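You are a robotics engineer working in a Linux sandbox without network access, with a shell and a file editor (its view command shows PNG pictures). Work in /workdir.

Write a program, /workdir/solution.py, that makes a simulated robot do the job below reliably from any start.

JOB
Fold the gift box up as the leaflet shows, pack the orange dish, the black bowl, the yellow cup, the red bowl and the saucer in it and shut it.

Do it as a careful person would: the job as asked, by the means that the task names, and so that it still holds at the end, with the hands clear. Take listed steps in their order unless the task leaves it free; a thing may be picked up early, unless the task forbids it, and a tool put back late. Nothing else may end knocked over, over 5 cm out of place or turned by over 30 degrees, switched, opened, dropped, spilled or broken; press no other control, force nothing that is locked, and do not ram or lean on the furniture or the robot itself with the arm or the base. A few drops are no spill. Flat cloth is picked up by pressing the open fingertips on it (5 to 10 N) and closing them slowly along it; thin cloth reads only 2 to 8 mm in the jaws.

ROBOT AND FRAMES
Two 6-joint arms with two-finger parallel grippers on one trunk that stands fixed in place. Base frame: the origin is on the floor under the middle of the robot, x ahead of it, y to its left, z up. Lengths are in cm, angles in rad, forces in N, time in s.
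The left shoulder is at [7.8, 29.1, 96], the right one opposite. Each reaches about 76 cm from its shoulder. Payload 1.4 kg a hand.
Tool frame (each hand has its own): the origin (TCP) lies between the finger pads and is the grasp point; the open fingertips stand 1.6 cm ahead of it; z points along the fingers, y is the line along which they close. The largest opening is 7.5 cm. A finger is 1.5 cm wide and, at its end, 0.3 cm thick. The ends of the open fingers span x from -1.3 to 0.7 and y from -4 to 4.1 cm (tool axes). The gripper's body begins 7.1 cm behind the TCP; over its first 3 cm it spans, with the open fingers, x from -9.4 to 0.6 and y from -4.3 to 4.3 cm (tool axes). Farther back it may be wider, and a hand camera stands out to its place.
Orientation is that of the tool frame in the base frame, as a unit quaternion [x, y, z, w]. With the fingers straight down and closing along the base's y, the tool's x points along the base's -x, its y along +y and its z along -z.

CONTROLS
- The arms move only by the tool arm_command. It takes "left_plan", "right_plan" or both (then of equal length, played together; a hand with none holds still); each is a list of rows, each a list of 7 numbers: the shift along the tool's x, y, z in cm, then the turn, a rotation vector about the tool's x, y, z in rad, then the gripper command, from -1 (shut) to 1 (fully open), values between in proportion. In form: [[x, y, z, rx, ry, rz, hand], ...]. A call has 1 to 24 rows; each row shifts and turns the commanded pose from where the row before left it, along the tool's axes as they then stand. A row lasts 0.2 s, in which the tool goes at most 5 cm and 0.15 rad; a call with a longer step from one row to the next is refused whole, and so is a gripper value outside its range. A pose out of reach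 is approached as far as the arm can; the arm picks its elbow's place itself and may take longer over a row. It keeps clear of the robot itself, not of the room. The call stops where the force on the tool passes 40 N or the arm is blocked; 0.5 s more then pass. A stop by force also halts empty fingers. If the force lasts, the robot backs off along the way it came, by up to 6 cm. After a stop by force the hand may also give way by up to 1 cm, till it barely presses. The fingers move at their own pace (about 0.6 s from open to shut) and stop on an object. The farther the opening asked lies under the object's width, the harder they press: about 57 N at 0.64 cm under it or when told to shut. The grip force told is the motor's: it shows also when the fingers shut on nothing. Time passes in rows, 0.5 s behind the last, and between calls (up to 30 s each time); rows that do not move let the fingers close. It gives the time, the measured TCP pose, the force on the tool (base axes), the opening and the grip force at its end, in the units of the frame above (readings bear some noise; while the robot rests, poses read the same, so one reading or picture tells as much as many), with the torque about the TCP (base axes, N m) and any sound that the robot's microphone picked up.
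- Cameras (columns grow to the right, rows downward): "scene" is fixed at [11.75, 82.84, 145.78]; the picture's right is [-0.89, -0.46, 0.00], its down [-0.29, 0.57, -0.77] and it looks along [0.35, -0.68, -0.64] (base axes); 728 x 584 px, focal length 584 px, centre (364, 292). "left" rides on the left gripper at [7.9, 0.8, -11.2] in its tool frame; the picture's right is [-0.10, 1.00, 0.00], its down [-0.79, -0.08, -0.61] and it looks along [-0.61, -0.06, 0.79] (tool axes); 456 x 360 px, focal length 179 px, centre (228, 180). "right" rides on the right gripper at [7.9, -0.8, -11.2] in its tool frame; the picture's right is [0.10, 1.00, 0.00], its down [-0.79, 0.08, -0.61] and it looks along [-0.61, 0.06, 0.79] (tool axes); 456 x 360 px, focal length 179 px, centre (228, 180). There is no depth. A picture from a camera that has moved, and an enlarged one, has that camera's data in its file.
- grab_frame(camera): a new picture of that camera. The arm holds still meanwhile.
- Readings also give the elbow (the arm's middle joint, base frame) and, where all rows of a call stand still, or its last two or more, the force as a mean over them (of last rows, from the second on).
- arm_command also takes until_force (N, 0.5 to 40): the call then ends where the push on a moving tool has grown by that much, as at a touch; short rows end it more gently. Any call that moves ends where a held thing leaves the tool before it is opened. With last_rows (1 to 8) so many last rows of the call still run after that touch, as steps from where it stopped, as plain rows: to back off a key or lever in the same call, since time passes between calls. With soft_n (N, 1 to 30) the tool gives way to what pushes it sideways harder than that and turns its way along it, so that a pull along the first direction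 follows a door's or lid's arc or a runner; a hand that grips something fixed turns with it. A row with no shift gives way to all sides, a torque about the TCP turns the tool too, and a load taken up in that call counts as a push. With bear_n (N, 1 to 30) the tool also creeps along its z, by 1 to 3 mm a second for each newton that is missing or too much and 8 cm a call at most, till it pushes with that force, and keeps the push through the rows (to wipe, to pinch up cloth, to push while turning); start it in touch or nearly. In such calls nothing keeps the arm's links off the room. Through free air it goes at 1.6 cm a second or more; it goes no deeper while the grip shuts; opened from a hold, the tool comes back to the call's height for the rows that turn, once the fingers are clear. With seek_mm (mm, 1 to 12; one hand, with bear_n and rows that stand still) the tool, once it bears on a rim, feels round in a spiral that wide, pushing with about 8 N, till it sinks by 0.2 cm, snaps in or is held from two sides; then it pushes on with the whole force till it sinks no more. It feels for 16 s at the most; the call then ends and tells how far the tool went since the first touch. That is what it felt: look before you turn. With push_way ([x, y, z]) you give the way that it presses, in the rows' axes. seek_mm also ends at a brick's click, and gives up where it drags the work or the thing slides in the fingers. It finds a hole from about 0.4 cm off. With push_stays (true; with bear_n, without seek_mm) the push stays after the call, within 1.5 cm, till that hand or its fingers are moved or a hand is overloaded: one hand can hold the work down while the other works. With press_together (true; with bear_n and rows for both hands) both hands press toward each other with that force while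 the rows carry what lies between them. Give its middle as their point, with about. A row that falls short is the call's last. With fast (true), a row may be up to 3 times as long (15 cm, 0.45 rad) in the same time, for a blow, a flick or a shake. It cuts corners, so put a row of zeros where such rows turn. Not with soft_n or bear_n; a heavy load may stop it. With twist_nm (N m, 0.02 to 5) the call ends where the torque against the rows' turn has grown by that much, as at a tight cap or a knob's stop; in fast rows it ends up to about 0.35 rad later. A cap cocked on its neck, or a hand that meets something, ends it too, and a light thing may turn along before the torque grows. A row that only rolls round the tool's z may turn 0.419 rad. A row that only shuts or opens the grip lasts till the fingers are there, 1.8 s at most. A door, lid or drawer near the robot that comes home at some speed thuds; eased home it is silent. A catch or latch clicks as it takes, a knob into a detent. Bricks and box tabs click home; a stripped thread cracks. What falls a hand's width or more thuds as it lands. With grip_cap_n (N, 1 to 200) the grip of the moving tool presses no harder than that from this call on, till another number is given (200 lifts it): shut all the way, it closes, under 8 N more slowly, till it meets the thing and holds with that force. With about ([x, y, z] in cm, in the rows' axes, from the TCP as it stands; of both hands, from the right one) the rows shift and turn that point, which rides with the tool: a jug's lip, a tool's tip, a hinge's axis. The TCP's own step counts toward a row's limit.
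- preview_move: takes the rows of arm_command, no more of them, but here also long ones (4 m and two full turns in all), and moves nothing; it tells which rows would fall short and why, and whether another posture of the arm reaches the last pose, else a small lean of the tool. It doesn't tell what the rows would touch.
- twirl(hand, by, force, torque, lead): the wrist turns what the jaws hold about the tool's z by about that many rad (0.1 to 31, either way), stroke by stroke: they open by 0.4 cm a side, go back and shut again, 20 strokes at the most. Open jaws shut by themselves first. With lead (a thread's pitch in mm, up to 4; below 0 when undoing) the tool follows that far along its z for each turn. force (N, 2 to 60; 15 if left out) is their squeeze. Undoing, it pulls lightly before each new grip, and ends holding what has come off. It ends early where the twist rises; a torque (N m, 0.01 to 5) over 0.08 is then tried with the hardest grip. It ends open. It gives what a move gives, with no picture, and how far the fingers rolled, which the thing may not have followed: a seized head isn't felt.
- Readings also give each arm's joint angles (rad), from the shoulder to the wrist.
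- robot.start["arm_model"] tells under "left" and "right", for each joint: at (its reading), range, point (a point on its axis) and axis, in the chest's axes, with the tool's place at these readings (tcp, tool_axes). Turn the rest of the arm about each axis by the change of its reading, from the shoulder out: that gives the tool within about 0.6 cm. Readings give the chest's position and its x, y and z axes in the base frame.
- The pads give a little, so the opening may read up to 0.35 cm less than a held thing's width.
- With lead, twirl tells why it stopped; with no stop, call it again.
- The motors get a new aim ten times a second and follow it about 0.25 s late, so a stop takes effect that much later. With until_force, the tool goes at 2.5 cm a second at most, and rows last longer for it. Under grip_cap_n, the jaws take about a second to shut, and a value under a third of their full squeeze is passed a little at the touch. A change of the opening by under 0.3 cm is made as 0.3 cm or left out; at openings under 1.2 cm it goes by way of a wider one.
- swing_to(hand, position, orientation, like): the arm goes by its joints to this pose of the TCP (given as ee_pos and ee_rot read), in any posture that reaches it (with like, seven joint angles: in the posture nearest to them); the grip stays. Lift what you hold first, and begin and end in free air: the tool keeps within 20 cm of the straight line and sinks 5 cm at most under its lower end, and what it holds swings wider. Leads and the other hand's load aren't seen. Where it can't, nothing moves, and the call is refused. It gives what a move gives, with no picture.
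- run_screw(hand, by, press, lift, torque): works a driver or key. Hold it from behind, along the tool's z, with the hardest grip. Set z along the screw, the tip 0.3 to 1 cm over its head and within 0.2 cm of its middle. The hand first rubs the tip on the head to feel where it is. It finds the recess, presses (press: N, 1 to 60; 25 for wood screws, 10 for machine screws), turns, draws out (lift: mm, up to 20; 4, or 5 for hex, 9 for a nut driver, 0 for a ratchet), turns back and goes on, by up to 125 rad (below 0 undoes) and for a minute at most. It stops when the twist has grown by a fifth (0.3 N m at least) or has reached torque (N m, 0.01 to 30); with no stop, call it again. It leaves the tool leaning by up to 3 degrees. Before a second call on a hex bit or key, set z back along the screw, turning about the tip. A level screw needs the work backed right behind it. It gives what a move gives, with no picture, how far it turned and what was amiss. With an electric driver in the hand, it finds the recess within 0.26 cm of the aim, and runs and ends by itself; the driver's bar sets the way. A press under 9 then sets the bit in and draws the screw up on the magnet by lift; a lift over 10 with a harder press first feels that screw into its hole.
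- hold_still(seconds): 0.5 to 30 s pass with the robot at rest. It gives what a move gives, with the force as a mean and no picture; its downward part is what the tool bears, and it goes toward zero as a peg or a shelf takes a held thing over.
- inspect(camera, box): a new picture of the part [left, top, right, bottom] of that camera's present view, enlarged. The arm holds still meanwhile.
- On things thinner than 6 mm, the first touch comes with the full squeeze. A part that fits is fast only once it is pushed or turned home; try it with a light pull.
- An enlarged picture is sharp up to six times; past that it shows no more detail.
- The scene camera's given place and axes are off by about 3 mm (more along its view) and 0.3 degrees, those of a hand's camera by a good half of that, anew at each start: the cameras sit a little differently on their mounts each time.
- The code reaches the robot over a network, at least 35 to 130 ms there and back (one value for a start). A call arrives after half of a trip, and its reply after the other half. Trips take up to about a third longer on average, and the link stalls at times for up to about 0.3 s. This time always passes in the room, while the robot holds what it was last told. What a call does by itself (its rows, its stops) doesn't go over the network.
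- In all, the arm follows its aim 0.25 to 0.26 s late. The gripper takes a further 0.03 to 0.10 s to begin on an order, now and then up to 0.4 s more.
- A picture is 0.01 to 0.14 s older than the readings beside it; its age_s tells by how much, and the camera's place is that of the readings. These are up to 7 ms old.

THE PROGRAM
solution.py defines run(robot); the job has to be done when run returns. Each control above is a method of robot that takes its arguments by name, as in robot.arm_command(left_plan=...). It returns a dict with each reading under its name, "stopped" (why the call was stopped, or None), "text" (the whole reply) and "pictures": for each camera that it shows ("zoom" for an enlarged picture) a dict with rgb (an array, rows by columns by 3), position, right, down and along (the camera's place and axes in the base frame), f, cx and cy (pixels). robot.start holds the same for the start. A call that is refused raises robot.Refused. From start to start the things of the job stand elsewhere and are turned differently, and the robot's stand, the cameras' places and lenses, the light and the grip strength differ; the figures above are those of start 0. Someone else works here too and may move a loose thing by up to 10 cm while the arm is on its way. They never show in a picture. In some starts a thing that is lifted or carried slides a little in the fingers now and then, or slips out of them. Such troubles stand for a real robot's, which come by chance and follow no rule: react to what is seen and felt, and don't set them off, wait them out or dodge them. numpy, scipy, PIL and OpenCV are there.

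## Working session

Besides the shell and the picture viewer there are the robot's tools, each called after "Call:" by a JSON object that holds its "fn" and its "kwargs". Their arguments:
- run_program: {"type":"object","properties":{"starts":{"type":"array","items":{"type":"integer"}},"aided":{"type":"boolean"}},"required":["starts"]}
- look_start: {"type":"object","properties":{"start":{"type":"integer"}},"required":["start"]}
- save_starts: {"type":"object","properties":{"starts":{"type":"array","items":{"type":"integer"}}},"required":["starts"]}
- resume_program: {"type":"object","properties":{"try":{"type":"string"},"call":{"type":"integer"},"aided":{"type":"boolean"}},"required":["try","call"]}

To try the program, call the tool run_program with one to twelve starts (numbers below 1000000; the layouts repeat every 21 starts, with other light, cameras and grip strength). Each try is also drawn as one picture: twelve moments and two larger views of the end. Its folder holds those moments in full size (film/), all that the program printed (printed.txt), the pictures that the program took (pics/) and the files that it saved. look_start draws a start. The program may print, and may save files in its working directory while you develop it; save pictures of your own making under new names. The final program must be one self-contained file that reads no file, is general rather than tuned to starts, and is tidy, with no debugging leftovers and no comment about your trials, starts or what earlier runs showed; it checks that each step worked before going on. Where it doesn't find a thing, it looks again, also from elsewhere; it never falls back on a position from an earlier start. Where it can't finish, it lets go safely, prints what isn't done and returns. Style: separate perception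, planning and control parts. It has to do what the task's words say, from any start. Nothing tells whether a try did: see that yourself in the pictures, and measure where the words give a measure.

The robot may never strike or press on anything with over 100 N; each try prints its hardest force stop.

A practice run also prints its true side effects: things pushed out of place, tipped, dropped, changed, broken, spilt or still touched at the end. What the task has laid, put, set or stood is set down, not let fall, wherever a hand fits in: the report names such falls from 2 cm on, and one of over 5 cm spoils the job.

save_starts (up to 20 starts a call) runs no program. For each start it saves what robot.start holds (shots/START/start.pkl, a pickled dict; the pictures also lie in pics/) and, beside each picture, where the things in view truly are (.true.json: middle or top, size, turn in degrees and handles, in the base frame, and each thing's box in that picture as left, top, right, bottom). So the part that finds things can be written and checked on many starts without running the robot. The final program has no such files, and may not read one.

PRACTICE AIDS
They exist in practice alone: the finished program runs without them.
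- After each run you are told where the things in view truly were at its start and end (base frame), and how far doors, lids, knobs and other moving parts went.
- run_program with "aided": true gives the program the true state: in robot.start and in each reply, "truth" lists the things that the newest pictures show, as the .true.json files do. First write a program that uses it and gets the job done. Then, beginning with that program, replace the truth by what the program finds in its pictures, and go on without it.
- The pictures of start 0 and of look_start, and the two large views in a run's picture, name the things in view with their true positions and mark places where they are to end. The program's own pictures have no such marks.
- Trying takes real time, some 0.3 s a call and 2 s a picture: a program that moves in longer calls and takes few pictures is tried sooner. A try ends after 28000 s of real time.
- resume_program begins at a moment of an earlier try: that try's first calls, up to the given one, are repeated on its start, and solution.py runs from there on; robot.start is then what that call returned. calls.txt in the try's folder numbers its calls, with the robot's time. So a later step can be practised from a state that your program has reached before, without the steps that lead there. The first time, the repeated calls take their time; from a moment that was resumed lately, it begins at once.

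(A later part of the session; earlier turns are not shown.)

```bash
cd /workdir && sed -n 1,400p src/d_plan.py
```

```text
# ======================================================================================
# Planning: the hand's poses for each operation
# ======================================================================================

NO_FORCE = np.zeros(3)


class Goal:
    """Where a point of the tool is truly to be, and the force it is to exert there."""

    def __init__(self, point, rot, at=TIP, opening=None, force=NO_FORCE, moment=NO_FORCE):
        self.point, self.rot, self.at = np.asarray(point, float), rot, np.asarray(at, float)
        self.opening, self.force, self.moment = opening, np.asarray(force, float), np.asarray(moment, float)

    @property
    def tcp(self):
        return self.point - self.rot @ self.at

    def but(self, shift=NO_FORCE, **changes):
        values = {**vars(self), **changes}
        values["point"] = values["point"] + shift
        return Goal(**values)

    def backed(self, distance):
        return self.but(-distance * self.rot[:, 2])

    def toward(self, other, part):
        """The goal a part of the way to another one."""
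        start = self.tcp + self.rot @ other.at
        moment = self.moment + np.cross(self.point - start, self.force)
        return Goal(start + part * (other.point - start),
                    self.rot @ turn(part * rotvec_of(self.rot.T @ other.rot)), other.at,
                    other.opening, self.force + part * (other.force - self.force), moment + part * (other.moment - moment))


def unloaded(goal):
    return goal.but(force=NO_FORCE, moment=NO_FORCE)


class Section:
    """The cross-section of a crease at a place along it, with a hand that stands across it.

    The hand can be either way round (flip), lean along the crease and roll about it.
    """

    def __init__(self, box, name, along, flip, lean, roll=0.0):
        at, self.axis, self.out, self.up = box.hinge(creases_of(name)[0])
        self.name, self.rest, self.roll = name, box.fold(name), roll
        self.origin = at + along * self.axis
        self.link = PANELS["wall top"].length if name == "inner wall" else 0.0
        self.length = INNER_WALL_DEPTH if name == "inner wall" else PANELS[name].length
        self.upright = turn(self.out * lean) @ axes(-self.up, flip * self.axis)
        self.outer = vec(0, np.sign(self.upright[:, 1] @ self.out), 0)
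        self.corner = 0.5 * abs(math.sin(lean))         # a leaning fingertip's corner is lower by this

    def spin(self, angle):
        return turn(self.axis * angle)

    def on_panel(self, angle, out, up=0.0):
        return (self.origin + self.link * self.spin(angle / 2) @ self.out
                + self.spin(angle) @ (out * self.out + up * self.up))

    def edge(self, angle):
        """The outer corner of the panel's free edge."""
        return self.on_panel(angle, self.length, -CARD / 2)

    @property
    def span(self):
        """How far out the edge lies when the panel is at rest."""
        return (self.edge(self.rest) - self.origin) @ self.out

    def pinch(self, angle, width, opening, press=0.0, thrust=0.0, beside=0.0):
        """One fingertip on the card near the crease, the other width away at the edge, turned with the panel."""
        foot = self.span + beside - width
        height = CARD / 2 + max(0.0, foot) * math.tan(self.rest)
        level = -math.atan2(height + CARD / 2, width)
        spin = self.spin(angle - self.rest)
        point = self.origin + spin @ (foot * self.out + (height + self.corner) * self.up)
        force = -press * UP - thrust * self.out
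        moment = crease_moment(self.name, angle, self.rest) * self.axis + np.cross(self.origin - point, force)
        return Goal(point, spin @ self.spin(level) @ self.upright, TIP - self.outer * width / 2, opening, force, moment)

    def fork(self, angle, bite, press=0.0, inner_gap=0.0, outer_gap=0.0):
        """The jaws astride the panel, holding it at an angle unless there are gaps."""
        roll = max(0.0, angle - SQUARE)
        slant = angle - roll
        width = (bite * math.cos(slant) + CARD) / math.sin(slant)
        opening = min(width + inner_gap + outer_gap, FULL_OPENING)
        tip = self.edge(angle) + self.spin(roll) @ ((outer_gap - opening / 2) * self.out
                                                    + (self.corner - bite) * self.up)
        if inner_gap:
            return Goal(tip, self.spin(roll) @ self.upright, TIP, opening)
        moment = crease_moment(self.name, angle, self.rest) * self.axis + np.cross(tip - self.origin, press * UP)
        return Goal(tip, self.spin(roll) @ self.upright, TIP, max(0.0, width - 0.35), -press * UP, moment)

    def clamp(self, angle, foot, roll, press, thrust, gap=0.0):
        """One fingertip on the card a foot inside the crease, the other finger holding the panel over at an angle."""
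        low, slant = CARD / 2 + 0.25 * math.sin(roll), angle - roll
        if slant < SQUARE:
            width = self.length * math.cos(slant) + CARD / 2 + foot * math.cos(roll) - low * math.sin(roll)
        else:
            width = (CARD / 2 + foot * math.sin(angle) + low * math.cos(angle)) / math.sin(slant)
        width = min(width + gap, FULL_OPENING)
        point = self.origin - foot * self.out + (low + self.corner) * self.up
        moment = crease_moment(self.name, angle, self.rest) * self.axis
        return Goal(point, self.spin(roll) @ self.upright, TIP - self.outer * width / 2, width,
                    -press * UP - thrust * self.out, moment)

    def grip(self, angle, out, opening=0.0):
        """The jaws flat on the panel's faces, their tips that far out from the crease."""
        moment = 0.0 if opening else crease_moment(self.name, angle, self.rest)
        return Goal(self.on_panel(angle, out), self.spin(angle - SQUARE) @ self.upright, TIP, opening,
                    moment=moment * self.axis)


INNER_WALL_DEPTH = 4.88         # between the tabs
LEANS = np.arange(-40, 41, 10) * DEG


class Hold:
    """Presses the box onto the table with shut fingers."""

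    touched = []
    opening, hover = 0.0, 1.0

    def __init__(self, spots, press):
        self.spots, self.press = spots, press

    def styles(self, box):
        leans = [vec(0, 0, 0)] + [rz(a) @ vec(22 * DEG, 0, 0) for a in np.arange(8) * 45 * DEG]
        lying = card_points(box.placed(0, 0, 0))
        lying = cKDTree(lying[lying[:, 2] < TABLE + 0.4, :2])
        spots = [spot for spot in self.spots if lying.query(spot)[0] < 0.9]
        return itertools.product(spots, leans, np.arange(6) * 60 * DEG)

    def awkwardness(self, style):
        return 0.5 * np.linalg.norm(style[1])

    def support(self, box, style):
        return [box.point((*style[0], 0))]

    def goals(self, box, style):
        spot, lean, spin = style
        rot = box.rot @ turn(lean) @ axes(-UP, rz(spin)[:, 0])
        return [Goal(box.point((*spot, CARD)), rot, TIP, 0.0, -self.press * UP)]


class Steady(Hold):
    """Keeps the box from sliding and tipping, with the front wall between the jaws."""

    touched = ["front wall", "wall top", "inner wall", "near front ear", "far front ear"]
    opening, hover = 2.6, 0.0

    def __init__(self):
        super().__init__([(x, -8.33) for x in (-4, 0, 4)], 8.0)

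    def styles(self, box):
        return itertools.product(self.spots, [vec(0, lean, 0) for lean in LEANS], (0, math.pi))

    def goals(self, box, style):
        spot, lean, spin = style
        rot = box.rot @ turn(lean) @ axes(-UP, rz(spin)[:, 0])
        return [Goal(box.point((*spot, 3.4)), rot, TIP, 0.0, -self.press * UP)]


class Operation:
    """Something that one hand does to a panel, with the other holding the box down if need be."""

    holding = None

    def __init__(self, name, peak):
        self.name, self.peak = name, peak
        self.panel = panel = PANELS[creases_of(name)[0]]
        rim = (PANELS[name].outline - panel.hinge[:2]) @ np.column_stack([panel.outward[:2], panel.axis[:2]])
        edge = rim[rim[:, 0] > rim[:, 0].max() - 0.01, 1]
        self.places = (-1.5, 0, 1.5) if name == "inner wall" else np.linspace(edge.min() + 2.5, edge.max() - 2.5, 3)

    def section(self, box, style):
        return Section(box, self.name, *style)

    def angles(self, box):
        return np.linspace(box.fold(self.name), self.peak, 4)

    def shapes(self, box):
        return [box.folded(self.name, angle) for angle in self.angles(box)]

    @property
    def touched(self):
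        """The panels that the fingers may touch."""
        return creases_of(self.name)

    def styles(self, box):
        return itertools.product(self.places, (1, -1), LEANS)

    def awkwardness(self, style):
        return abs(style[2]) + 0.02 * abs(style[0])

    def ready(self, goal, distance):
        """Where the hand waits before its first goal."""
        return unloaded(goal).but(distance * UP)


class Prise(Operation):
    """Lifts a panel off the table: one fingertip presses by the crease, the other takes the edge, the hand rolls."""

    PRESS, THRUST = 19.0, 4.0

    def section(self, box, style):
        crease = super().section(box, style)
        crease.origin, crease.link = crease.origin + crease.link * crease.out, 0.0
        return crease

    def styles(self, box):
        return itertools.product(self.places, (1, -1), LEANS[1:-1])

    def awkwardness(self, style):
        return 1.5 * abs(style[2]) + 0.02 * abs(style[0])

    def support(self, box, style):
        crease = self.section(box, style)
        return [crease.origin, crease.edge(0) + crease.out]

    def angles(self, box):
        return [box.fold(self.name), self.peak]

    def goals(self, box, style):
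        crease = self.section(box, style)
        return [self.landing(crease, 1.0), self.rolled(crease, self.peak, crease.span - 0.3)]

    def landing(self, crease, gap):
        """Both fingertips pressed down, the outer one on the table, a gap away from the edge."""
        width = crease.span + 1.6 * gap - 0.15
        goal = crease.pinch(crease.rest, width, width - 0.1, self.PRESS, (1 - gap) * self.THRUST / 2, gap)
        return goal.but(moment=goal.moment - self.PRESS / 2 * width * crease.axis)

    def rolled(self, crease, angle, width):
        eased = ((angle - crease.rest) / (42 * DEG)) ** 2
        return crease.pinch(angle, width, width - 0.1, self.PRESS - 6 * eased, self.THRUST * (1 - eased))


class Bend(Operation):
    """Folds a raised panel with one hand: the jaws close astride its edge and roll about the crease."""

    PRESS = 8.0

    def support(self, box, style):
        crease = self.section(box, style)
        return [crease.origin + k * crease.axis for k in (-2, 2)]

    def bite(self, crease):
        return float(np.clip((crease.edge(crease.rest) - crease.origin) @ crease.up - 0.2, 1.3, 2.6))

    def angles(self, box):
        return [max(box.fold(self.name), 20 * DEG), min(SQUARE, self.peak), self.peak]

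    def goals(self, box, style):
        crease = self.section(box, style)
        first, *others = self.angles(box)
        return [crease.fork(first, self.bite(crease), 0, 0.7, 0.7)] + [
            crease.fork(angle, self.bite(crease), self.PRESS) for angle in others]


class Flatten(Operation):
    """Folds an upright panel far over, so that it stays upright: one fingertip presses inside it, and the jaws close."""

    PRESS, THRUST = 18.0, 3.5

    def styles(self, box):
        return itertools.product(self.places, (1, -1), LEANS[1:-1], vec(28, 36, 45) * DEG)

    def awkwardness(self, style):
        return abs(style[2]) + 0.02 * abs(style[0]) + 2 * (45 * DEG - style[3])

    def support(self, box, style):
        crease = self.section(box, style)
        return [crease.origin, crease.origin - self.foot(crease) * crease.out]

    def foot(self, crease):
        return min(4.6, FULL_OPENING - 0.75 - crease.length * math.cos(crease.rest - 6 * DEG))

    def goal(self, crease, angle, gap=0.0):
        roll = float(np.interp(angle / DEG, (65, 115), (6 * DEG, crease.roll)))
        thrust = self.THRUST * crease_moment(self.name, angle, crease.rest) / self.panel.strength
        return crease.clamp(angle, self.foot(crease), roll, self.PRESS, thrust, gap)

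    def stroke(self, crease, first):
        """Goals up to the peak, as far apart as the jaws' least step."""
        goals = [self.goal(crease, self.peak)]
        for angle in steps(self.peak, first, DEG):
            goal = self.goal(crease, angle)
            if goal.opening > goals[-1].opening + 0.31:
                goals.append(goal)
        return goals[::-1]

    def goals(self, box, style):
        crease = self.section(box, style)
        first, *others = self.angles(box)
        return [self.goal(crease, first, 0.6)] + [self.goal(crease, angle) for angle in others]


class Swing(Operation):
    """Folds an ear: the jaws take it from above and turn about its upright crease."""

    OUT, BITE, AHEAD = 4.2, 1.6, 22 * DEG
    holding = Hold([(-4, -4), (4, -4), (-4, 4), (4, 4), (0, 17), (0, 25), (0, -16.5)], 14.0)

    def styles(self, box):
        upward = np.sign(box.hinge(self.name)[1][2])
        return itertools.product([upward * (2.27 - self.BITE)], (1, -1), upward * SQUARE + LEANS[2:-2])

    def awkwardness(self, style):
        return abs(abs(style[2]) - SQUARE)

    def support(self, box, style):
        return [box.point((0, 0, 0))]

    def goals(self, box, style):
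        crease = self.section(box, style)
        return [self.astride(crease, 3.2)] + [crease.grip(angle, self.OUT, 0.3) for angle in self.angles(box)[1:]]

    def astride(self, crease, opening):
        """The jaws start a little ahead in their turn, as the wrist's range is short."""
        goal = crease.grip(crease.rest, self.OUT, opening)
        return goal.but(rot=crease.spin(self.AHEAD) @ goal.rot)


class Raise(Operation):
    """Pushes the front wall up, with a fingertip at the edge of the inner wall."""

    holding = Hold([(x, y) for x in (-3.5, 0, 3.5) for y in (0, 4)], 18.0)
    touched = ["front wall", "wall top", "inner wall", "near front ear", "far front ear"]
    OUT, ROLL = 2.4, -25 * DEG

    def __init__(self, peak=130 * DEG):
        super().__init__("inner wall", peak)

    def styles(self, box):
        return itertools.product(self.places, (1, -1), LEANS[2:-2])

    def support(self, box, style):
        return [box.point((x, -8, 0)) for x in (-4, 4)]

    def stages(self, box):
        """Rows of the front wall's, wall top's and inner wall's angles, and the push inward and downward."""
        return [(*self.rest(box), 2, 0), (4, 6, 26, 3, -3), (20, 9, 34, 3, -2.5), (90, 8, 36, 3, 1)]

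    def rest(self, box):
        return [box.angles[name] / DEG for name in ("front wall", "wall top", "inner wall")]

    def stage(self, box, angle):
        """The stage at which the inner wall has an angle to the table."""
        rows = np.array(self.stages(box))
        return [np.interp(angle / DEG, np.maximum.accumulate(rows[:, :3].sum(1)), column) for column in rows.T]

    def shape(self, box, angle):
        return box.copy(**dict(zip(self.touched, vec(*self.stage(box, angle)[:3]) * DEG)))

    def angles(self, box):
        return np.linspace(sum(self.rest(box)) * DEG, self.peak, 4)

    def shapes(self, box):
        return [self.shape(box, angle) for angle in self.angles(box)]

    def roll(self, angle):
        return self.ROLL

    def opening(self, angle, snug):
        return 0.0

    def goal(self, box, style, angle):
        wall, roll = Section(box, "front wall", *style), self.roll(angle)
        corner = self.shape(box, angle).hinge("inner wall")[0] + style[0] * wall.axis
        finger = wall.spin(max(angle, SQUARE + roll))
        tip = corner + wall.spin(angle) @ wall.out * INNER_WALL_DEPTH - finger @ wall.out * (INNER_WALL_DEPTH - self.OUT)
        tip += finger @ wall.out * max(0.0, TABLE + 0.3 - tip[2]) / math.cos(roll) + wall.corner * UP
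        tip += np.interp(angle / DEG, (150, 210), (CARD, 0)) * wall.out - finger @ UP * CARD / 2
        opening = self.opening(angle, ((wall.origin - tip) @ wall.out + CARD / 2) / math.cos(roll))
        inward, down = self.stage(box, angle)[3:]
        return Goal(tip, wall.spin(roll) @ wall.upright, TIP - wall.outer * opening / 2, opening,
                    -inward * wall.out - down * UP)

    def goals(self, box, style):
        first, *others = [self.goal(box, style, angle) for angle in self.angles(box)]
        return [first.but(box.rot @ vec(0, -1.5, 0))] + others


class Break(Operation):
    """Folds the narrow wall top, which wouldn't give before the inner wall does, in jaws that reach down to its crease."""

    touched = Raise.touched
    TILT, FRONT = 45 * DEG, 38 * DEG

    def __init__(self):
        super().__init__("inner wall", SQUARE + self.TILT - self.FRONT)

    def styles(self, box):
        return itertools.product(self.places, (1, -1), LEANS[2:-2])
```

```bash
cd /workdir && sed -n 400,730p src/d_plan.py
```

```text
    def support(self, box, style):
        return [box.point((x, -8, 0)) for x in (-4, 4)]

    def shape(self, box, angle):
        front = np.interp(angle, (self.peak - 25 * DEG, self.peak), (box.fold("front wall"), self.FRONT))
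        return box.copy(**{"front wall": front, "wall top": angle - box.angles["inner wall"]})

    def shapes(self, box):
        return [self.shape(box, angle) for angle in self.angles(box)]

    def goal(self, box, style, angle):
        """The inner fingertip just under the crease, the jaws at an angle to the front wall."""
        shape = self.shape(box, angle)
        crease = self.section(shape, style)
        moment = 19.0 * min(1.0, (angle - box.fold("inner wall")) / (10 * DEG))
        return Goal(crease.origin + CARD / 2 * crease.up - 0.2 * crease.out + crease.corner * UP,
                    crease.spin(angle - SQUARE) @ crease.upright, TIP - crease.outer * 0.3, 0.0,
                    -moment / 5.1 / math.cos(shape.fold("front wall")) * UP, moment * crease.axis)

    def astride(self, box, style, angle, opening):
        return unloaded(self.goal(box, style, angle)).but(opening=opening)

    def goals(self, box, style):
        first, *others = self.angles(box)
        return [self.astride(box, style, first, 2.2)] + [self.goal(box, style, angle) for angle in others]


class Tuck(Raise):
    """Rolls the inner wall over the ears with one finger, then pinches both walls till the tabs are home."""

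    holding = Hold([(0, 4), (-3.5, 4), (3.5, 4), (0, 11), (0, 17)], 16.0)
    OUT = 2.9

    def __init__(self):
        super().__init__(3 * SQUARE)

    def stages(self, box):
        front, top, inner = self.rest(box)
        return [(front, top, inner, 1, 0), (75, top + 10, inner + 8, 3, 1.5), (88, top + 22, inner + 14, 3, 4),
                (90, 92, 55, 2, 6), (90, 85, 95, 0, 7)]

    def roll(self, angle):
        return float(np.interp(angle / DEG, (200, 255), (self.ROLL, 0)))

    def opening(self, angle, snug):
        return float(np.interp(angle / DEG, (172, 192), (5.6, snug)))


class Lift(Operation):
    """Begins to fold the back wall up, lifting the lid by its flap."""

    holding = Steady()
    touched = ["flap"]
    OUT, FLEX = 2.0, 6 * DEG

    def __init__(self, peak=46 * DEG):
        super().__init__("back wall", peak)

    def styles(self, box):
        return itertools.product((-3, 0, 3), (1, -1), LEANS)

    def support(self, box, style):
        return [box.point((0, 0, 0))]

    def shape(self, box, angle):
        flex = self.FLEX * min(1.0, (angle - box.fold("back wall")) / (13 * DEG))
        return box.copy(**{"back wall": angle, "lid": box.fold("lid") + flex})

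    def shapes(self, box):
        return [self.shape(box, angle) for angle in self.angles(box)]

    def goal(self, box, style, angle, opening=0.0):
        flap = Section(self.shape(box, angle), "flap", *style)
        goal = flap.grip(flap.rest, self.OUT, opening)
        return goal if opening else goal.but(force=1.2 * flap.up)

    def goals(self, box, style):
        first, *others = self.angles(box)
        return [self.goal(box, style, first, 2.4)] + [self.goal(box, style, angle) for angle in others]

    def ready(self, goal, distance):
        return unloaded(goal).backed(distance)


class Shoehorn(Steady):
    """Holds the front wall, then leans away from the lid, so that the inner finger guides the flap in."""

    touched = Steady.touched + ["flap"]
    LEAN = 48 * DEG

    def styles(self, box):
        return itertools.product([(x, -8.33) for x in (-3.5, 0, 3.5)], [vec(0, lean, 0) for lean in LEANS[2:-2]], (0, math.pi))

    def leaning(self, box, style, lean, slack=0.0):
        """The outer fingertip stays on the wall's face, and the inner finger lies on its top."""
        upright = super().goals(box, style)[0].rot
        opening = 0.98 * math.cos(lean) + 1.9 * math.sin(lean) + slack
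        outer = vec(0, -np.sign(upright[:, 1] @ box.rot[:, 1]), 0)
        return Goal(box.point((style[0][0], -8.82, 3.45)), turn(box.rot[:, 0] * lean) @ upright,
                    TIP + outer * opening / 2, opening)

    def goals(self, box, style):
        leaning = self.leaning(box, style, self.LEAN)
        return 4 * super().goals(box, style) + 3 * [leaning] + [leaning.backed(4)]


class Shut(Operation):
    """Pushes the raised lid over and down with shut fingers."""

    holding = Shoehorn()
    touched = ["lid", "flap"]
    UPRIGHT = 118 * DEG         # up to here the lid would tip the box if that weren't held fast

    def __init__(self):
        super().__init__("lid", math.pi)

    def styles(self, box):
        return itertools.product((-3, 0, 3), (1, -1), LEANS[1:-1], vec(-33, -45) * DEG)

    def support(self, box, style):
        return [box.point((0, 0, 0))]

    def shape(self, box, angle):
        rest = box.fold("back wall") + box.fold("lid")
        back = min(SQUARE, box.fold("back wall") + 0.85 * (angle - rest))
        return box.copy(**{"back wall": back, "lid": angle - back})

    def angles(self, box):
        return [box.fold("back wall") + box.fold("lid"), 60 * DEG, 95 * DEG, self.UPRIGHT, *vec(135, 155, 172, 180) * DEG]

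    def shapes(self, box):
        return [self.shape(box, angle) for angle in self.angles(box)]

    def goal(self, box, style, angle):
        """The fingers' side against the lid's end at first, their tips on its face later."""
        wall = Section(box, "back wall", *style)
        corner = self.shape(box, angle).hinge("flap")[0] + style[0] * wall.axis
        finger = wall.spin(max(angle, SQUARE + wall.roll))
        bite = np.interp(angle / DEG, (120, 150), (3.2, 5.5))
        return Goal(corner - finger @ (bite * wall.out + (CARD + wall.corner) * UP), wall.spin(wall.roll) @ wall.upright,
                    TIP, 0.0, 1.5 * wall.spin(angle)[:, 2])

    def goals(self, box, style):
        first, *others = [self.goal(box, style, angle) for angle in self.angles(box)]
        return [first.but(-0.8 * first.force / 1.5)] + others

    def ready(self, goal, distance):
        return unloaded(goal).backed(distance)


# ======================================================================================
# Planning: reach, clearance, routes and the place of the box
# ======================================================================================
# A margin is positive when all is well; one unit is about a centimetre or a tenth of a radian.

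HAND_PARTS = hand_hulls(0.0)[4:]
HAND_PLANES = [np.unique(ConvexHull(part).equations.round(5), axis=0) for part in HAND_PARTS]
PLATFORM_FRONT, PLATFORM_TOP = 16.3, 89.0
BENT_ELBOW = 0.68
AMPLE = 1.5


def hand_margin(goal, points, gripped):
    """Clearance of the hand from the table and from points, of which some may be between the jaws."""
    local = (points - goal.tcp) @ goal.rot
    from_finger = np.column_stack([local[:, 0], np.abs(local[:, 1]) - goal.opening / 2, local[:, 2]])[~gripped]
    margin = AMPLE
    for k, planes in enumerate(HAND_PLANES):
        near = from_finger if k < 4 else local
        if len(near):
            margin = min(margin, (near @ planes[:, :3].T + planes[:, 3]).max(1).min() - (0.15 if k < 2 else 0.5))
    for k, hull in enumerate(hand_hulls(goal.opening)):
        if k not in (0, 4):
            margin = min(margin, (hull @ goal.rot[2]).min() + goal.tcp[2] - TABLE - (0.5 if k in (1, 5) else 1.0))
    return margin


def posture_margin(q):
    return np.minimum(10 * joint_margin(q) - 1, np.nan_to_num(10 * (q[..., 2] - BENT_ELBOW), nan=-9))


class Places:
    """Many places of the box at once, as rows of x, y and yaw."""

    def __init__(self, rows):
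        self.rows = np.array(rows, float)
        out, side = arm_plane(self.rows[:, 2])
        self.rot = np.stack([out, side, 0 * out + UP], -1)
        self.shift = self.rows * vec(1, 1, 0)

    def points(self, point):
        return self.rot @ point + self.shift

    def postures(self, hand, goal):
        """Joint angles at a goal of the box frame, and those to command for its load."""
        q = inverse(hand, self.points(goal.tcp), self.rot @ goal.rot)
        return q, q + give(hand, q, self.points(goal.point), self.rot @ goal.force, self.rot @ goal.moment)

    def reach_margin(self, hand, goals):
        margins = []
        for goal in goals:
            q, command = self.postures(hand, goal)
            wrist_lag = np.nan_to_num(np.linalg.norm((command - q)[:, 3:], axis=1))
            margins += [posture_margin(q), 10 * joint_margin(command), 20 * (0.28 - wrist_lag)]
        return np.min(margins, 0)


def balls_margin(first, second):
    """The least gap between each posture's balls and a set of other balls."""
    (centres, radii), (others, other_radii) = first, second
    gaps = np.linalg.norm(centres[..., None, :] - others.reshape(-1, 3), axis=-1)
    return (gaps - radii[:, None] - np.resize(other_radii, gaps.shape[-1])).min((-1, -2))


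def pair_margin(worker, holder):
    """The least gap between two arms as they go through their goals, each as it lies and as it is commanded."""
    first, second = (centres.reshape(len(centres) // 2, -1, 3) for centres, _ in (worker, holder))
    gaps = np.linalg.norm(first[:, :, None] - second[:, None], axis=-1)
    return (gaps - np.tile(worker[1], 2)[:, None] - np.tile(holder[1], 2)).min()


def platform_margin(balls):
    centres, radii = balls
    beyond = np.maximum(centres[..., [0, 2]] - vec(PLATFORM_FRONT, PLATFORM_TOP), 0)
    return (np.linalg.norm(beyond, axis=-1) - radii)[..., :-4].min(-1) - 1.5


class Way:
    """One way of doing an operation, with its goals in the box frame."""

    def __init__(self, hand, style, goals, support, margin, awkwardness):
        self.hand, self.style, self.goals, self.support = hand, style, goals, support
        self.margin, self.awkwardness = margin, awkwardness
        self.holder = None


class Planner:
    def __init__(self, room):
        self.room = room

    def room_margin(self, balls, tree):
        """Clearance of postures from the robot's platform and from a tree of points."""
        centres, radii = balls
        return np.minimum(platform_margin(balls), (tree.query(centres, distance_upper_bound=15)[0] - radii).min(-1))

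    def ways(self, operation, box, shapes=None):
        """The ways in which a hand keeps clear of the box itself."""
        box = box.placed(0, 0, 0)
        clouds = []
        for shape in shapes or operation.shapes(box):
            points = card_points(shape.placed(0, 0, 0))
            raised = points[:, 2] > TABLE + 0.6
            gripped = np.isin(CARD_PANEL, [NAMES.index(name) for name in operation.touched])
            clouds.append((points[raised], gripped[raised]))
        ways = []
        for style in operation.styles(box):
            goals = operation.goals(box, style)
            margin = min(hand_margin(goal, *cloud) for goal, cloud in zip(itertools.cycle(goals), clouds))
            if margin > 0:
                ways += [Way(hand, style, goals, operation.support(box, style), margin, operation.awkwardness(style))
                         for hand in HANDS]
        return ways

    def way_margin(self, way, places):
        support = np.min([self.room.table_margin(places.points(point)) for point in way.support], 0)
        return np.minimum(np.minimum(places.reach_margin(way.hand, way.goals), support - 1), way.margin)

    def ranked(self, ways, box):
        """The ways that are open where the box stands, with their margins and balls, likely best first."""
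        place = Places([(box.x, box.y, box.yaw)])
        rated = [(self.way_margin(way, place)[0], way) for way in ways]
        tree = cKDTree(self.room.obstacles())
        found = []
        for margin, way in rated:
            if margin > 0:
                q = np.concatenate([q for goal in way.goals for q in place.postures(way.hand, goal)])
                balls = arm_balls(way.hand, q, max(goal.opening for goal in way.goals))
                margin = min(margin, self.room_margin((balls[0][::2], balls[1]), tree).min(), platform_margin(balls).min())
                if margin > 0:
                    found.append((margin, way, balls))
        return sorted(found, key=lambda row: row[1].awkwardness - row[0])

    def choose(self, operation, box):
        """The best way of doing an operation where the box stands, or None."""
        workers = self.ranked(self.ways(operation, box), box)
        if not operation.holding or not workers:
            return workers[0][1] if workers else None
        holders = self.ranked(self.ways(operation.holding, box, operation.shapes(box)), box)
        best, best_score = None, -math.inf
        for (margin, way, balls), (hold_margin, holder, hold_balls) in itertools.product(workers, holders):
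            awkwardness = way.awkwardness + holder.awkwardness
            if holder.hand != way.hand and min(margin, hold_margin) - awkwardness > best_score:
                least = min(margin, hold_margin, pair_margin(balls, hold_balls) / 2 - 1.2)
                if least > 0 and least - awkwardness > best_score:
                    best, best_score, way.holder = way, least - awkwardness, holder
        return best

    def route(self, hand, start, end, opening, box, other_balls):
        """Goals that take a hand from one posture to another, clear of everything."""
        points = card_points(box)
        tree = cKDTree(np.vstack([self.room.obstacles(), points[points[:, 2] > TABLE + 0.6]]))

        def margins(q):
            centres, radii = balls = arm_balls(hand, q, opening)
            return np.min([self.room_margin(balls, tree), (centres[..., 2] - radii).min(-1) - TABLE,
                           balls_margin(balls, other_balls) - 2], 0)

        def lifted(q, height):
            tcp, rot = forward(hand, q)
            raised = inverse(hand, tcp + height * UP, rot)
            return raised if posture_margin(raised) > -0.5 else q - vec(0, height / 50, 0, 0, 0, 0)

        generator = np.random.default_rng(0)
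        ends = np.minimum(margins(np.array([start, end])), 2.5) - 0.3
        for attempt in range(400):
            height = (0, 4, 8, 14)[attempt % 4]
            vias = [start, lifted(start, height), lifted(end, height), end]
            if attempt >= 4:
                via = (vias[1] + vias[2]) / 2 + generator.normal(size=6) * min(0.6, 0.1 + attempt / 300)
                if posture_margin(via) < 0:
                    continue
                vias.insert(2, via)
            path = np.array([a + part * (b - a) for a, b in zip(vias, vias[1:])
                             for part in steps(0, 1, 0.07 / (np.abs((b - a) * vec(1, 1, 1, 0.6, 0.6, 0.6)).max() + 1e-6))])
            tcps, rots = forward(hand, path)
            wanted = np.min([ends[k] + 0.3 * np.linalg.norm(tcps - forward(hand, q)[0], axis=1)
                             for k, q in enumerate((start, end))], 0)
            if (margins(path) >= np.minimum(wanted, 2.5)).all():
                return [Goal(tcp + rot @ TIP, rot, TIP, opening) for tcp, rot in zip(tcps, rots)]
        raise Failed(f"no clear route for the {hand} hand")
```

```bash
cd /workdir && cat src/e_control.py
```

```text
# ======================================================================================
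# Control
# ======================================================================================

class Arm:
    """One arm: turns goals into rows, allowing for its calibration, friction and softness."""

    def __init__(self, hand, belief, reply):
        self.hand, self.belief = hand, belief
        self.q = None
        self.read(reply)
        self.aim = self.q.copy()            # joint angles last commanded
        self.aim_pose = self.read_pose
        self.sag = np.zeros(6)              # lag at rest that is neither friction nor load
        self.heading = np.zeros(6)          # the way each joint last went
        self.grip = self.opening
        self.goal = Goal(self.point(), self.pose()[1])

    def read(self, reply):
        q = np.array(reply[self.hand + "_joint angles"])[[0, 1, 3, 4, 5, 6]]
        if self.q is not None:
            self.belief.arm_moved(self.hand, q - self.q)
        self.q = q
        self.read_pose = (np.array(reply[self.hand + "_ee_pos"]),
                          Rotation.from_quat(reply[self.hand + "_ee_rot"]).as_matrix())
        self.opening = reply[self.hand + "_opening"]
        self.squeeze = reply[self.hand + "_grasp_force"]
        self.wrench = np.array([*reply[self.hand + "_wrist_force"], *reply[self.hand + "_moment"]])

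    @property
    def strain(self):
        """Each joint's lag behind its command: its torque over its stiffness."""
        return self.aim - self.q - self.sag

    def twist_per_state(self):
        return self.belief.arm_twist(self.hand, self.q, self.strain)

    def pose(self):
        """The true TCP and orientation, as far as they are known."""
        twist = self.twist_per_state() @ self.belief.mean
        return self.read_pose[0] + twist[:3], turn(twist[3:]) @ self.read_pose[1]

    def point(self, at=TIP):
        tcp, rot = self.pose()
        return tcp + rot @ at

    def load(self, at=TIP):
        """The force that the tool exerts at a point, from the joints' lag."""
        tcp, rot = self.read_pose
        per_newton = jacobian(self.hand, self.q, tcp + rot @ at)[:3].T / 100 / JOINT_STIFFNESS[:, None]
        lag = self.strain - JOINT_SLACK * self.heading
        return np.linalg.lstsq(per_newton / JOINT_SLACK[:, None], lag / JOINT_SLACK, rcond=None)[0]

    def lag_for(self, q, goal):
        tcp, rot = forward(self.hand, q)
        return give(self.hand, q, tcp + rot @ goal.at, goal.force, goal.moment)

    def posture(self):
        """The joint angles of a faultless arm that had its tool where this one truly is."""
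        q = inverse(self.hand, *self.pose())
        return q if joint_margin(q) > -0.2 else self.q

    def joints_for(self, goal, guess):
        """The readings at which the tool is truly at a goal, and the lag that exerts its load."""
        q = guess
        for _ in range(3):
            lag = self.lag_for(q, goal)
            twist = self.belief.arm_twist(self.hand, q, lag) @ self.belief.mean
            q = inverse(self.hand, goal.tcp - twist[:3], turn(-twist[3:]) @ goal.rot)
            if joint_margin(q) < -0.1:
                raise Failed(f"the {self.hand} hand can't reach {np.round(goal.point)}")
        return q, self.lag_for(q, goal)

    def waypoints(self, goals, step, turn_step):
        """Goals a row apart, from where the tool is."""
        last = self.goal.but(point=self.point(self.goal.at), rot=self.pose()[1])
        points = []
        for goal in goals:
            distance = np.linalg.norm(goal.point - last.tcp - last.rot @ goal.at)
            count = math.ceil(max(1, distance / step, np.linalg.norm(rotvec_of(last.rot.T @ goal.rot)) / turn_step,
                                  np.linalg.norm(goal.force - last.force) / 6))
            points += [last.toward(goal, (i + 1) / count) for i in range(count)]
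            last = goal
        return points

    def aims(self, goals, step, turn_step):
        """Joint commands with finger openings, one a row."""
        q, lag, aims = self.q, self.lag_for(self.q, self.goal), []
        for goal in self.waypoints(goals, step, turn_step):
            q_next, lag_next = self.joints_for(goal, q)
            self.heading = np.where(np.abs(q_next - q) > 0.0015, np.sign(q_next - q),
                                    np.where(np.abs(lag_next - lag) > 0.003, np.sign(lag_next - lag), self.heading))
            q, lag = q_next, lag_next
            if goal.opening is not None:
                self.grip = goal.opening
            aims.append((q + lag + self.sag + JOINT_SLACK * self.heading, self.grip))
        self.goal = goals[-1]
        return aims

    def rows(self, aims, limit=1):
        rows = []
        for aim, grip in aims:
            self.aim = np.clip(aim, JOINT_LOW, JOINT_HIGH)
            (tcp, rot), (tcp_next, rot_next) = self.aim_pose, forward(self.hand, self.aim)
            spin = rotvec_of(rot.T @ rot_next)
            count = math.ceil(max(1, np.linalg.norm(tcp_next - tcp) / 4.9 / limit, np.linalg.norm(spin) / 0.148 / limit))
            for i in range(count):
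                shift = (rot @ turn(spin * i / count)).T @ (tcp_next - tcp) / count
                rows.append([*shift.tolist(), *(spin / count).tolist(),
                             float(np.clip(2 * grip / FULL_OPENING - 1, -1, 1))])
            self.aim_pose = tcp_next, rot_next
        return rows

    def learn_sag(self):
        """After a move through free air, whatever lag friction doesn't explain is sag."""
        self.sag = np.clip(self.aim - self.q - JOINT_SLACK * self.heading, -0.06, 0.06)

    def infer_command(self):
        """The robot has not taken the rows as given; the motors' torque tells where its command is."""
        self.aim = self.q + self.sag - give(self.hand, self.q, self.read_pose[0], self.wrench[:3], 100 * self.wrench[3:])
        self.aim_pose = forward(self.hand, self.aim)
        self.goal = Goal(self.point(), self.pose()[1], force=self.load())

    def forget_command(self):
        """The robot has set its commanded pose to the measured one."""
        self.aim, self.aim_pose = self.q.copy(), self.read_pose
        self.heading = np.zeros(6)
        self.goal = Goal(self.point(), self.pose()[1])


class Rig:
    """Both arms and the cameras."""

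    def __init__(self, robot):
        self.robot = robot
        self.belief = Belief()
        self.arms = {hand: Arm(hand, self.belief, robot.start) for hand in HANDS}
        self.scene_picture = robot.start["pictures"]["scene"]
        self.heard = self.stopped = ""

    @property
    def box(self):
        return self.belief.box

    def call(self, name, **arguments):
        reply = getattr(self.robot, name)(**arguments)
        if "left_joint angles" in reply:
            for arm in self.arms.values():
                arm.read(reply)
        return reply

    def play(self, plans, **options):
        """Sends rows; returns False if the robot stopped them."""
        length = max(len(rows) for rows in plans.values())
        for rows in plans.values():
            rows += [[0.0] * 6 + rows[-1][6:]] * (length - len(rows))
        for first in range(0, length, 24):
            reply = self.call("arm_command", **options,
                              **{hand + "_plan": rows[first:first + 24] for hand, rows in plans.items()})
            if "out of reach" in reply["text"] and not reply["stopped"]:
                self.stopped = "out of reach"
                for hand in plans:
                    self.arms[hand].infer_command()
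                return False
            if reply["stopped"]:
                self.stopped = reply["stopped"]
                for hand in plans:
                    self.arms[hand].forget_command()
                return False
        return True

    def move(self, goals, speed=10.0, free=False, dwell=0, **options):
        """Takes hands through lists of goals at about that many cm a second."""
        plans = {}
        for hand, path in goals.items():
            arm = self.arms[hand]
            aims = arm.aims(path, speed * 0.2, min(0.13, speed * 0.025))
            plans[hand] = arm.rows(aims + aims[-1:] * dwell)
        done = self.play(plans, **options)
        if free and done:
            for hand in goals:
                self.arms[hand].learn_sag()
        return done

    def settle(self, hand, goal, tolerance=0.25, speed=10.0):
        """Moves through free air and corrects until the tool is at the goal."""
        arm = self.arms[hand]
        for _ in range(3):
            self.move({hand: [goal]}, speed, free=True)
            if (np.linalg.norm(arm.point(goal.at) - goal.point) < tolerance
                    and np.linalg.norm(rotvec_of(arm.pose()[1].T @ goal.rot)) < tolerance / 10):
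                break

    def view(self, camera, picture=None):
        """A picture with its camera corrected and the robot's own parts masked."""
        if picture is None:
            picture = self.call("grab_frame", camera=camera)["pictures"][camera]
        if camera == "scene":
            matrix = np.zeros((6, len(self.belief.mean)))
            matrix[:, Belief.SCENE] = np.eye(6)
            view = View(picture, np.array(picture["position"], float), matrix)
        else:
            view = View(picture, self.arms[camera].read_pose[0], self.arms[camera].twist_per_state())
        view.correct(self.belief.mean)
        for hand, arm in self.arms.items():
            tcp, rot = arm.pose()
            hulls = [hull @ rot.T + tcp for hull in hand_hulls(arm.opening)]
            if hand == camera:
                hulls = hulls[:-2]
            else:
                hulls += link_hulls(hand, arm.q)
            for hull in hulls:
                view.hide(hull, 0.15 if hand == camera else 0.5)
        return view

    def scene_close_up(self, centre, radius):
        """An enlarged view from the scene camera."""
        whole = self.view("scene", self.scene_picture)
        pixel, depth = whole.project(centre)
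        height, width = whole.hidden.shape
        half = min(radius * whole.f / depth / height * 2, 1.0) * vec(width, height) / 2
        pixel = np.clip(pixel, half, vec(width, height) - half)
        window = [int(v) for v in (*(pixel - half), *(pixel + half))]
        return self.view("scene", self.call("inspect", camera="scene", box=window)["pictures"]["zoom"])
```

```bash
cd /workdir && cat src/f_job.py
```

```text
# ======================================================================================
# The job
# ======================================================================================

class Job:
    def __init__(self, rig, room):
        self.rig, self.room, self.planner = rig, room, Planner(room)
        self.arms, self.belief = rig.arms, rig.belief

    @property
    def box(self):
        return self.rig.box

    # ---- Moving about and looking ----

    def travel(self, hand, goal):
        """Takes a hand through free air to a goal."""
        arm, other = self.arms[hand], self.arms[OTHER[hand]]
        route = self.planner.route(hand, arm.posture(), inverse(hand, goal.tcp, goal.rot), goal.opening, self.box,
                                   arm_balls(other.hand, other.posture(), other.opening))
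        self.rig.move({hand: route}, 22, free=True)

    def rest(self, hand):
        goal = Goal(vec(27, 44 * HANDS[hand], TABLE + 24), axes(-UP, (-1, 0, 0)), TIP, 3.0)
        if np.linalg.norm(self.arms[hand].point() - goal.point) > 5:
            self.travel(hand, goal)

    def look(self, camera):
        return self.belief.update(self.rig.view(camera))

    def expect_fold(self, name, angle, spread):
        for crease in creases_of(name):
            self.belief.expect(crease, angle / len(creases_of(name)), spread if crease == name else 0.05)

    def get_ready(self, operation, height):
        """Brings the hands into place for an operation; returns the working hand and its crease."""
        way = self.planner.choose(operation, self.box)
        if way is None:
            raise Failed(f"no way to reach the {operation.name}")
        if way.holder:
            self.hold(operation.holding, way.holder)
        else:
            self.rest(OTHER[way.hand])
        self.travel(way.hand, operation.ready(operation.goals(self.box, way.style)[0], height))
        self.look(way.hand)
        return way.hand, way.style

    def hold(self, holding, way):
        goal = holding.goals(self.box, way.style)[0]
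        self.hold_style = way.style
        self.rest(OTHER[way.hand])
        self.travel(way.hand, unloaded(goal).but(5 * UP, opening=holding.opening))
        self.look(way.hand)
        goal = holding.goals(self.box, way.style)[0]
        self.rig.settle(way.hand, unloaded(goal).but(holding.hover * UP, opening=holding.opening), 0.4)
        self.rig.move({way.hand: [unloaded(goal)] * 3 + [goal]}, 5, grip_cap_n=200)

    def lift(self, hand, height, opening=0.0):
        """Takes the load off a hand, opens it and raises it."""
        arm = self.arms[hand]
        goal = unloaded(arm.goal).but(point=arm.point(arm.goal.at))
        path = [goal] + [goal.but(opening=part * opening) for part in (0.5, 0.7, 0.85, 1, 1) if opening]
        self.rig.move({hand: path + [path[-1].but(height * UP)]}, 10, free=True)

    def insist(self, hand, path, speed, against=None, **options):
        """Follows a path under load, while a hand that holds the box takes up half of the sideways push.

        Jaws that close round a turning panel may be taken for a lost grip; the path then goes on.
        """
        arm = self.arms[hand]
        for _ in range(4):
            goals = {hand: path}
            if against:
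                goals[OTHER[hand]] = [against.but(force=against.force - goal.force * vec(0.5, 0.5, 0)) for goal in path]
            if self.rig.move(goals, speed, **options):
                return True
            if "left the tool" not in self.rig.stopped:
                return False
            misses = [np.linalg.norm(arm.point(goal.at) - goal.point) for goal in path]
            path = path[min(int(np.argmin(misses)) + 1, len(path) - 1):]
        return False

    # ---- Folding ----

    def prise(self, name):
        """Lifts a flat panel by the friction of a fingertip on its edge."""
        operation = Prise(name, self.box.fold(name) + 42 * DEG)
        hand, style = self.get_ready(operation, 4)
        arm, crease = self.arms[hand], operation.section(self.box, style)
        landing = operation.landing(crease, 1.0)
        self.rig.settle(hand, unloaded(landing).but(UP))
        self.rig.move({hand: [unloaded(landing), landing]}, 4, dwell=1)
        error = (arm.point(landing.at) - landing.point) * UP
        width, angle = crease.span - 0.15, crease.rest + 3 * DEG
        path = [operation.landing(crease, gap) for gap in (0.7, 0.35, 0.0)]
        path += [operation.rolled(crease, a, width) for a in steps(crease.rest, angle, DEG)]
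        done = self.insist(hand, [goal.but(error) for goal in path], 4, grip_cap_n=200)
        for _ in range(3):
            if done and arm.squeeze < 9.5:
                width, angle = width - 0.31, angle + DEG
                done = self.insist(hand, [operation.rolled(crease, angle, width).but(error)], 4, dwell=1)
        while done and arm.squeeze > 1.5 and angle < operation.peak:
            angles = steps(angle, min(angle + 20 * DEG, operation.peak), DEG)
            done = self.insist(hand, [operation.rolled(crease, a, width).but(error) for a in angles], 4)
            angle = angles[-1]
        if done and arm.squeeze > 1.5:
            self.rig.call("hold_still", seconds=3)
        rest = max(crease.rest, kept_angle(name, angle))
        path = [crease.pinch(a, width, arm.grip, 10).but(error) for a in steps(angle, rest + 5 * DEG, 4 * DEG)]
        path += [path[-1].but(opening=width + gap, force=-6 * UP) for gap in (0.3, 0.6, 1.0, 1.5)]
        self.insist(hand, path + [unloaded(path[-1]).but(4 * UP)], 6)
        self.expect_fold(name, 0.7 * rest, 10 * DEG)
        self.belief.loosen_place(0.4)
        self.look(hand)

    def take_edge(self, operation):
        """Folds a raised panel to the operation's peak and keeps hold of it."""
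        hand, style = self.get_ready(operation, 4.5)
        crease = operation.section(self.box, style)
        bite = operation.bite(crease)
        self.rig.settle(hand, crease.fork(crease.rest, bite, 0, 0.7, 0.7), speed=8)
        self.rig.move({hand: [crease.fork(crease.rest, bite, operation.PRESS)]}, 4, dwell=2, grip_cap_n=200)
        self.insist(hand, [crease.fork(angle, bite, operation.PRESS)
                           for angle in steps(crease.rest, operation.peak, 5 * DEG)], 5)
        return hand, style, bite

    def let_go(self, operation, hand, style, bite, box):
        """Lets a panel spring back slowly, so that it doesn't flick the box away."""
        rest = max(box.fold(operation.name), kept_angle(operation.name, operation.peak))
        crease = operation.section(box.folded(operation.name, rest), style)
        path = [crease.fork(angle, bite, 4) for angle in steps(operation.peak, rest, 6 * DEG)]
        path += [crease.fork(rest, bite, 0, gap / 2, gap) for gap in steps(0, 1.6, 0.25)]
        self.insist(hand, path + [path[-1].but((bite + 3) * UP)], 7)
        self.expect_fold(operation.name, rest, 10 * DEG)
        self.belief.loosen_place(0.8)

    def bend(self, name, peak):
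        operation = Bend(name, peak)
        hand, style, bite = self.take_edge(operation)
        self.rig.call("hold_still", seconds=5)
        self.let_go(operation, hand, style, bite, self.box)
        for child, panel in PANELS.items():
            if panel.parent == name and peak > 130 * DEG:
                self.belief.loosen(child, 8 * DEG)
        self.look(hand)

    def flatten(self, name, peak):
        operation = Flatten(name, peak)
        hand, style = self.get_ready(operation, 5)
        crease = operation.section(self.box, style)
        landing = operation.goal(crease, crease.rest, 0.6)
        self.rig.settle(hand, unloaded(landing).but(UP), 0.2, 8)
        self.rig.move({hand: [unloaded(landing).but(moment=NO_FORCE), landing]}, 4, dwell=1)
        self.trace("landed", hand, name)
        path = operation.stroke(crease, crease.rest)
        for part in (path[:-6], path[-6:-3], path[-3:]):
            self.insist(hand, part, 1.5, grip_cap_n=200, dwell=1)
            self.trace("closed", hand, name)
        self.rig.call("hold_still", seconds=4)
        crease.rest = max(crease.rest, kept_angle(name, peak))
        path = operation.stroke(crease, crease.rest)[::-1] + [operation.goal(crease, crease.rest, 1.0)]
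        self.insist(hand, path + [unloaded(path[-1]), unloaded(path[-1]).backed(5).but(UP)], 6)
        self.trace("free", hand, name)
        self.expect_fold(name, crease.rest, 8 * DEG)
        self.belief.loosen_place(0.6)
        self.look(hand)

    def swing(self, name, peak):
        operation = Swing(name, peak)
        hand, style = self.get_ready(operation, 5)
        crease = operation.section(self.box, style)
        self.rig.settle(hand, operation.astride(crease, 3.2), 0.3, 8)
        taken = crease.rest + operation.AHEAD
        path = [operation.astride(crease, 1.4), crease.grip(taken, operation.OUT, 0.6), crease.grip(taken, operation.OUT)]
        path += [crease.grip(angle, operation.OUT) for angle in steps(taken, peak, 7 * DEG)]
        self.insist(hand, path, 6, grip_cap_n=200)
        self.rig.call("hold_still", seconds=4)
        crease.rest = max(crease.rest, kept_angle(name, peak))
        path = [crease.grip(angle, operation.OUT) for angle in steps(peak, crease.rest, 7 * DEG)]
        path += [crease.grip(crease.rest, operation.OUT, opening) for opening in steps(0.3, 2.7, 0.6)]
        self.insist(hand, path + [path[-1].but(6 * UP)], 8)
        self.expect_fold(name, crease.rest, 10 * DEG)
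        self.belief.loosen(PANELS[name].parent, 2 * DEG)
        self.belief.loosen_place(0.2)
        self.look(hand)
        self.lift(OTHER[hand], 6)

    def expect_front(self, front, top, inner, spread):
        for name, angle in (("front wall", front), ("wall top", top), ("inner wall", inner)):
            self.belief.expect(name, angle * DEG, spread * DEG)
        self.belief.loosen_place(0.4)

    def raise_front(self):
        operation = Raise()
        hand, style = self.get_ready(operation, 4)
        holder, box = self.arms[OTHER[hand]].goal, self.box
        self.rig.settle(hand, unloaded(operation.goals(box, style)[0]), 0.4, 8)
        first, *_, last = operation.angles(box)
        path = [operation.goal(box, style, angle) for angle in (first, *steps(first, last, 4 * DEG))]
        self.insist(hand, path, 6, holder, grip_cap_n=200)
        self.trace("raised", hand)
        self.rig.call("hold_still", seconds=4)
        path = [unloaded(operation.goal(box, style, angle)) for angle in steps(last, 70 * DEG, 6 * DEG)]
        self.insist(hand, path + [path[-1].backed(6)], 8, holder)
        self.expect_front(50, 5, 22, 6)
        self.look(hand)
        self.lift(OTHER[hand], 8)

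    def break_top(self):
        operation = Break()
        hand, style = self.get_ready(operation, 8)
        box = self.box
        first = box.fold("inner wall")
        astride = operation.astride(box, style, first, 2.2)
        self.rig.move({hand: [astride.backed(6.5)]}, 8, free=True)
        self.rig.settle(hand, astride.backed(1.5), 0.15, 8)
        self.trace("astride", hand)
        self.insist(hand, [astride.backed(1.5).but(opening=1.3), astride.but(opening=1.3)], 4, dwell=1, grip_cap_n=200)
        self.trace("deep", hand)
        self.insist(hand, [operation.goal(box, style, first)], 4, dwell=3)
        self.trace("shut", hand)
        for a, b in zip((first, 50 * DEG, 75 * DEG), (50 * DEG, 75 * DEG, operation.peak)):
            self.insist(hand, [operation.goal(box, style, angle) for angle in steps(a, b, 4 * DEG)], 5)
            self.trace("rolled", hand)
        self.rig.call("hold_still", seconds=5)
        rest = first + kept_angle("wall top", operation.peak - first)
        path = [unloaded(operation.goal(box, style, angle)) for angle in steps(operation.peak, rest, 5 * DEG)]
        path += [operation.astride(box, style, rest, opening) for opening in steps(0.6, 2.4, 0.45)]
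        self.insist(hand, path + [path[-1].backed(7)], 7)
        self.trace("free", hand)
        self.expect_front(50, 45, 20, 8)
        self.look(hand)

    def tuck(self):
        operation = Tuck()
        hand, style = self.get_ready(operation, 5)
        holder, box = self.arms[OTHER[hand]].goal, self.box
        self.rig.settle(hand, unloaded(operation.goals(box, style)[0]), 0.4, 8)
        first, *_, last = operation.angles(box)
        cuts = [first, *(vec(150, 180, 205, 235, 255) * DEG), last]
        for a, b in zip(cuts, cuts[1:]):
            path = [operation.goal(box, style, angle) for angle in steps(a, b, 4 * DEG)]
            self.insist(hand, path, 5, holder, grip_cap_n=200)
            self.trace(f"{b / DEG:.0f}", hand)
        self.insist(hand, [path[-1].but(opening=0.0)], 5, holder, dwell=5)
        self.trace("pinch", hand)
        mark(self, "pinched")
        path = [unloaded(path[-1]).but(opening=opening) for opening in steps(0.6, 2.6, 0.4)]
        self.insist(hand, path + [path[-1].but(7 * UP)], 7, holder)
        self.trace("free", hand)
        self.expect_front(90, 90, 90, 3)
        self.look(hand)
        self.lift(OTHER[hand], 8)

    def raise_back(self):
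        operation = Lift()
        hand, style = self.get_ready(operation, 6)
        box = self.box
        first = box.fold("back wall")
        astride = operation.goal(box, style, first, 2.4)
        self.rig.move({hand: [astride.backed(4.5)]}, 8, free=True)
        self.rig.settle(hand, astride, 0.3, 8)
        self.insist(hand, [astride.but(opening=1.0), astride.but(opening=0.0)], 5, dwell=4, grip_cap_n=16)
        self.trace("gripped", hand, "back wall", "lid", "flap")
        self.insist(hand, [operation.goal(box, style, angle) for angle in steps(first, operation.peak, 4 * DEG)], 7)
        self.trace("lifted", hand, "back wall", "lid", "flap")
        self.rig.call("hold_still", seconds=4)
        rest = kept_angle("back wall", operation.peak - 4 * DEG)
        box = box.folded("back wall", rest)
        path = [unloaded(operation.goal(box, style, angle)) for angle in steps(operation.peak, rest, 5 * DEG)]
        path += [operation.goal(box, style, rest, opening) for opening in (0.6, 1.2, 2.4)]
        self.insist(hand, path + [path[-1].backed(6)], 8)
        self.trace("free", hand, "back wall", "lid", "flap")
        self.expect_fold("back wall", rest, 6 * DEG)
        self.belief.loosen("lid", 4 * DEG)
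        self.belief.loosen("flap", 6 * DEG)
        self.belief.loosen_place(0.3)
        self.look(hand)
        self.lift(OTHER[hand], 8, operation.holding.opening)

    def shut(self):
        operation = Shut()
        hand, style = self.get_ready(operation, 5)
        box, other, holding = self.box, OTHER[hand], operation.holding
        names = ("back wall", "lid", "near wing", "far wing", "flap")
        self.rig.settle(hand, unloaded(operation.goals(box, style)[0]), 0.4, 8)
        first = operation.angles(box)[0]
        self.insist(hand, [operation.goal(box, style, angle) for angle in steps(first, operation.UPRIGHT, 3 * DEG)], 8)
        self.trace("upright", hand, *names)
        mark(self, "upright")
        path = [holding.leaning(box, self.hold_style, lean, 0.35) for lean in (0, *steps(0, holding.LEAN, 7 * DEG))]
        leaning = holding.leaning(box, self.hold_style, holding.LEAN)
        self.insist(other, path + [leaning, leaning.but(force=-3 * UP)], 5)
        self.trace("leaning", other, *names)
        cuts = [operation.UPRIGHT, *(vec(135, 150, 158, 165, 172) * DEG)]
        for a, b in zip(cuts, cuts[1:]):
            self.insist(hand, [operation.goal(box, style, angle) for angle in steps(a, b, 3 * DEG)], 6)
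            self.trace(f"{b / DEG:.0f}", hand, *names)
        for press in (4, 7, 10):
            self.insist(hand, [operation.goal(box, style, cuts[-1]).but(force=-press * UP)], 5, dwell=1)
            self.trace(f"press {press}", hand, *names)
        mark(self, "guided")
        self.insist(hand, [operation.goal(box, style, cuts[-1]).but(force=-4 * UP)], 5)
        self.insist(other, [leaning.but(opening=2.5), leaning.but(opening=2.5).backed(2), leaning.but(opening=2.5).backed(7)], 5)
        self.trace("alone", other, *names)
        for press in (4, 8):
            self.insist(hand, [operation.goal(box, style, math.pi).but(force=-press * UP)], 5, dwell=2)
            self.trace(f"press {press}", hand, *names)
        self.rig.call("hold_still", seconds=4)
        self.lift(hand, 10)
        for _ in range(3):
            self.trace("free", hand, *names)
            self.rig.call("hold_still", seconds=15)

    def carry(self, name, target):
        """Slides the box to a place, holding it by a raised side."""
        operation = Bend(name, max(SQUARE, self.box.fold(name)))
        hand, style, bite = self.take_edge(operation)
        start = self.box
        shift = vec(target.x - start.x, target.y - start.y, target.yaw - start.yaw)
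        boxes = [start.placed(*(vec(start.x, start.y, start.yaw) + part * shift))
                 for part in steps(0, 1, 1 / (np.linalg.norm(shift * vec(1, 1, 20)) + 1))]
        self.insist(hand, [operation.section(box, style).fork(operation.peak, bite, 5) for box in boxes], 6)
        for key, value in zip(("x", "y", "yaw"), (target.x, target.y, target.yaw)):
            self.belief.expect(key, value, 0.01)
        self.let_go(operation, hand, style, bite, boxes[-1])
        self.look(hand)
```

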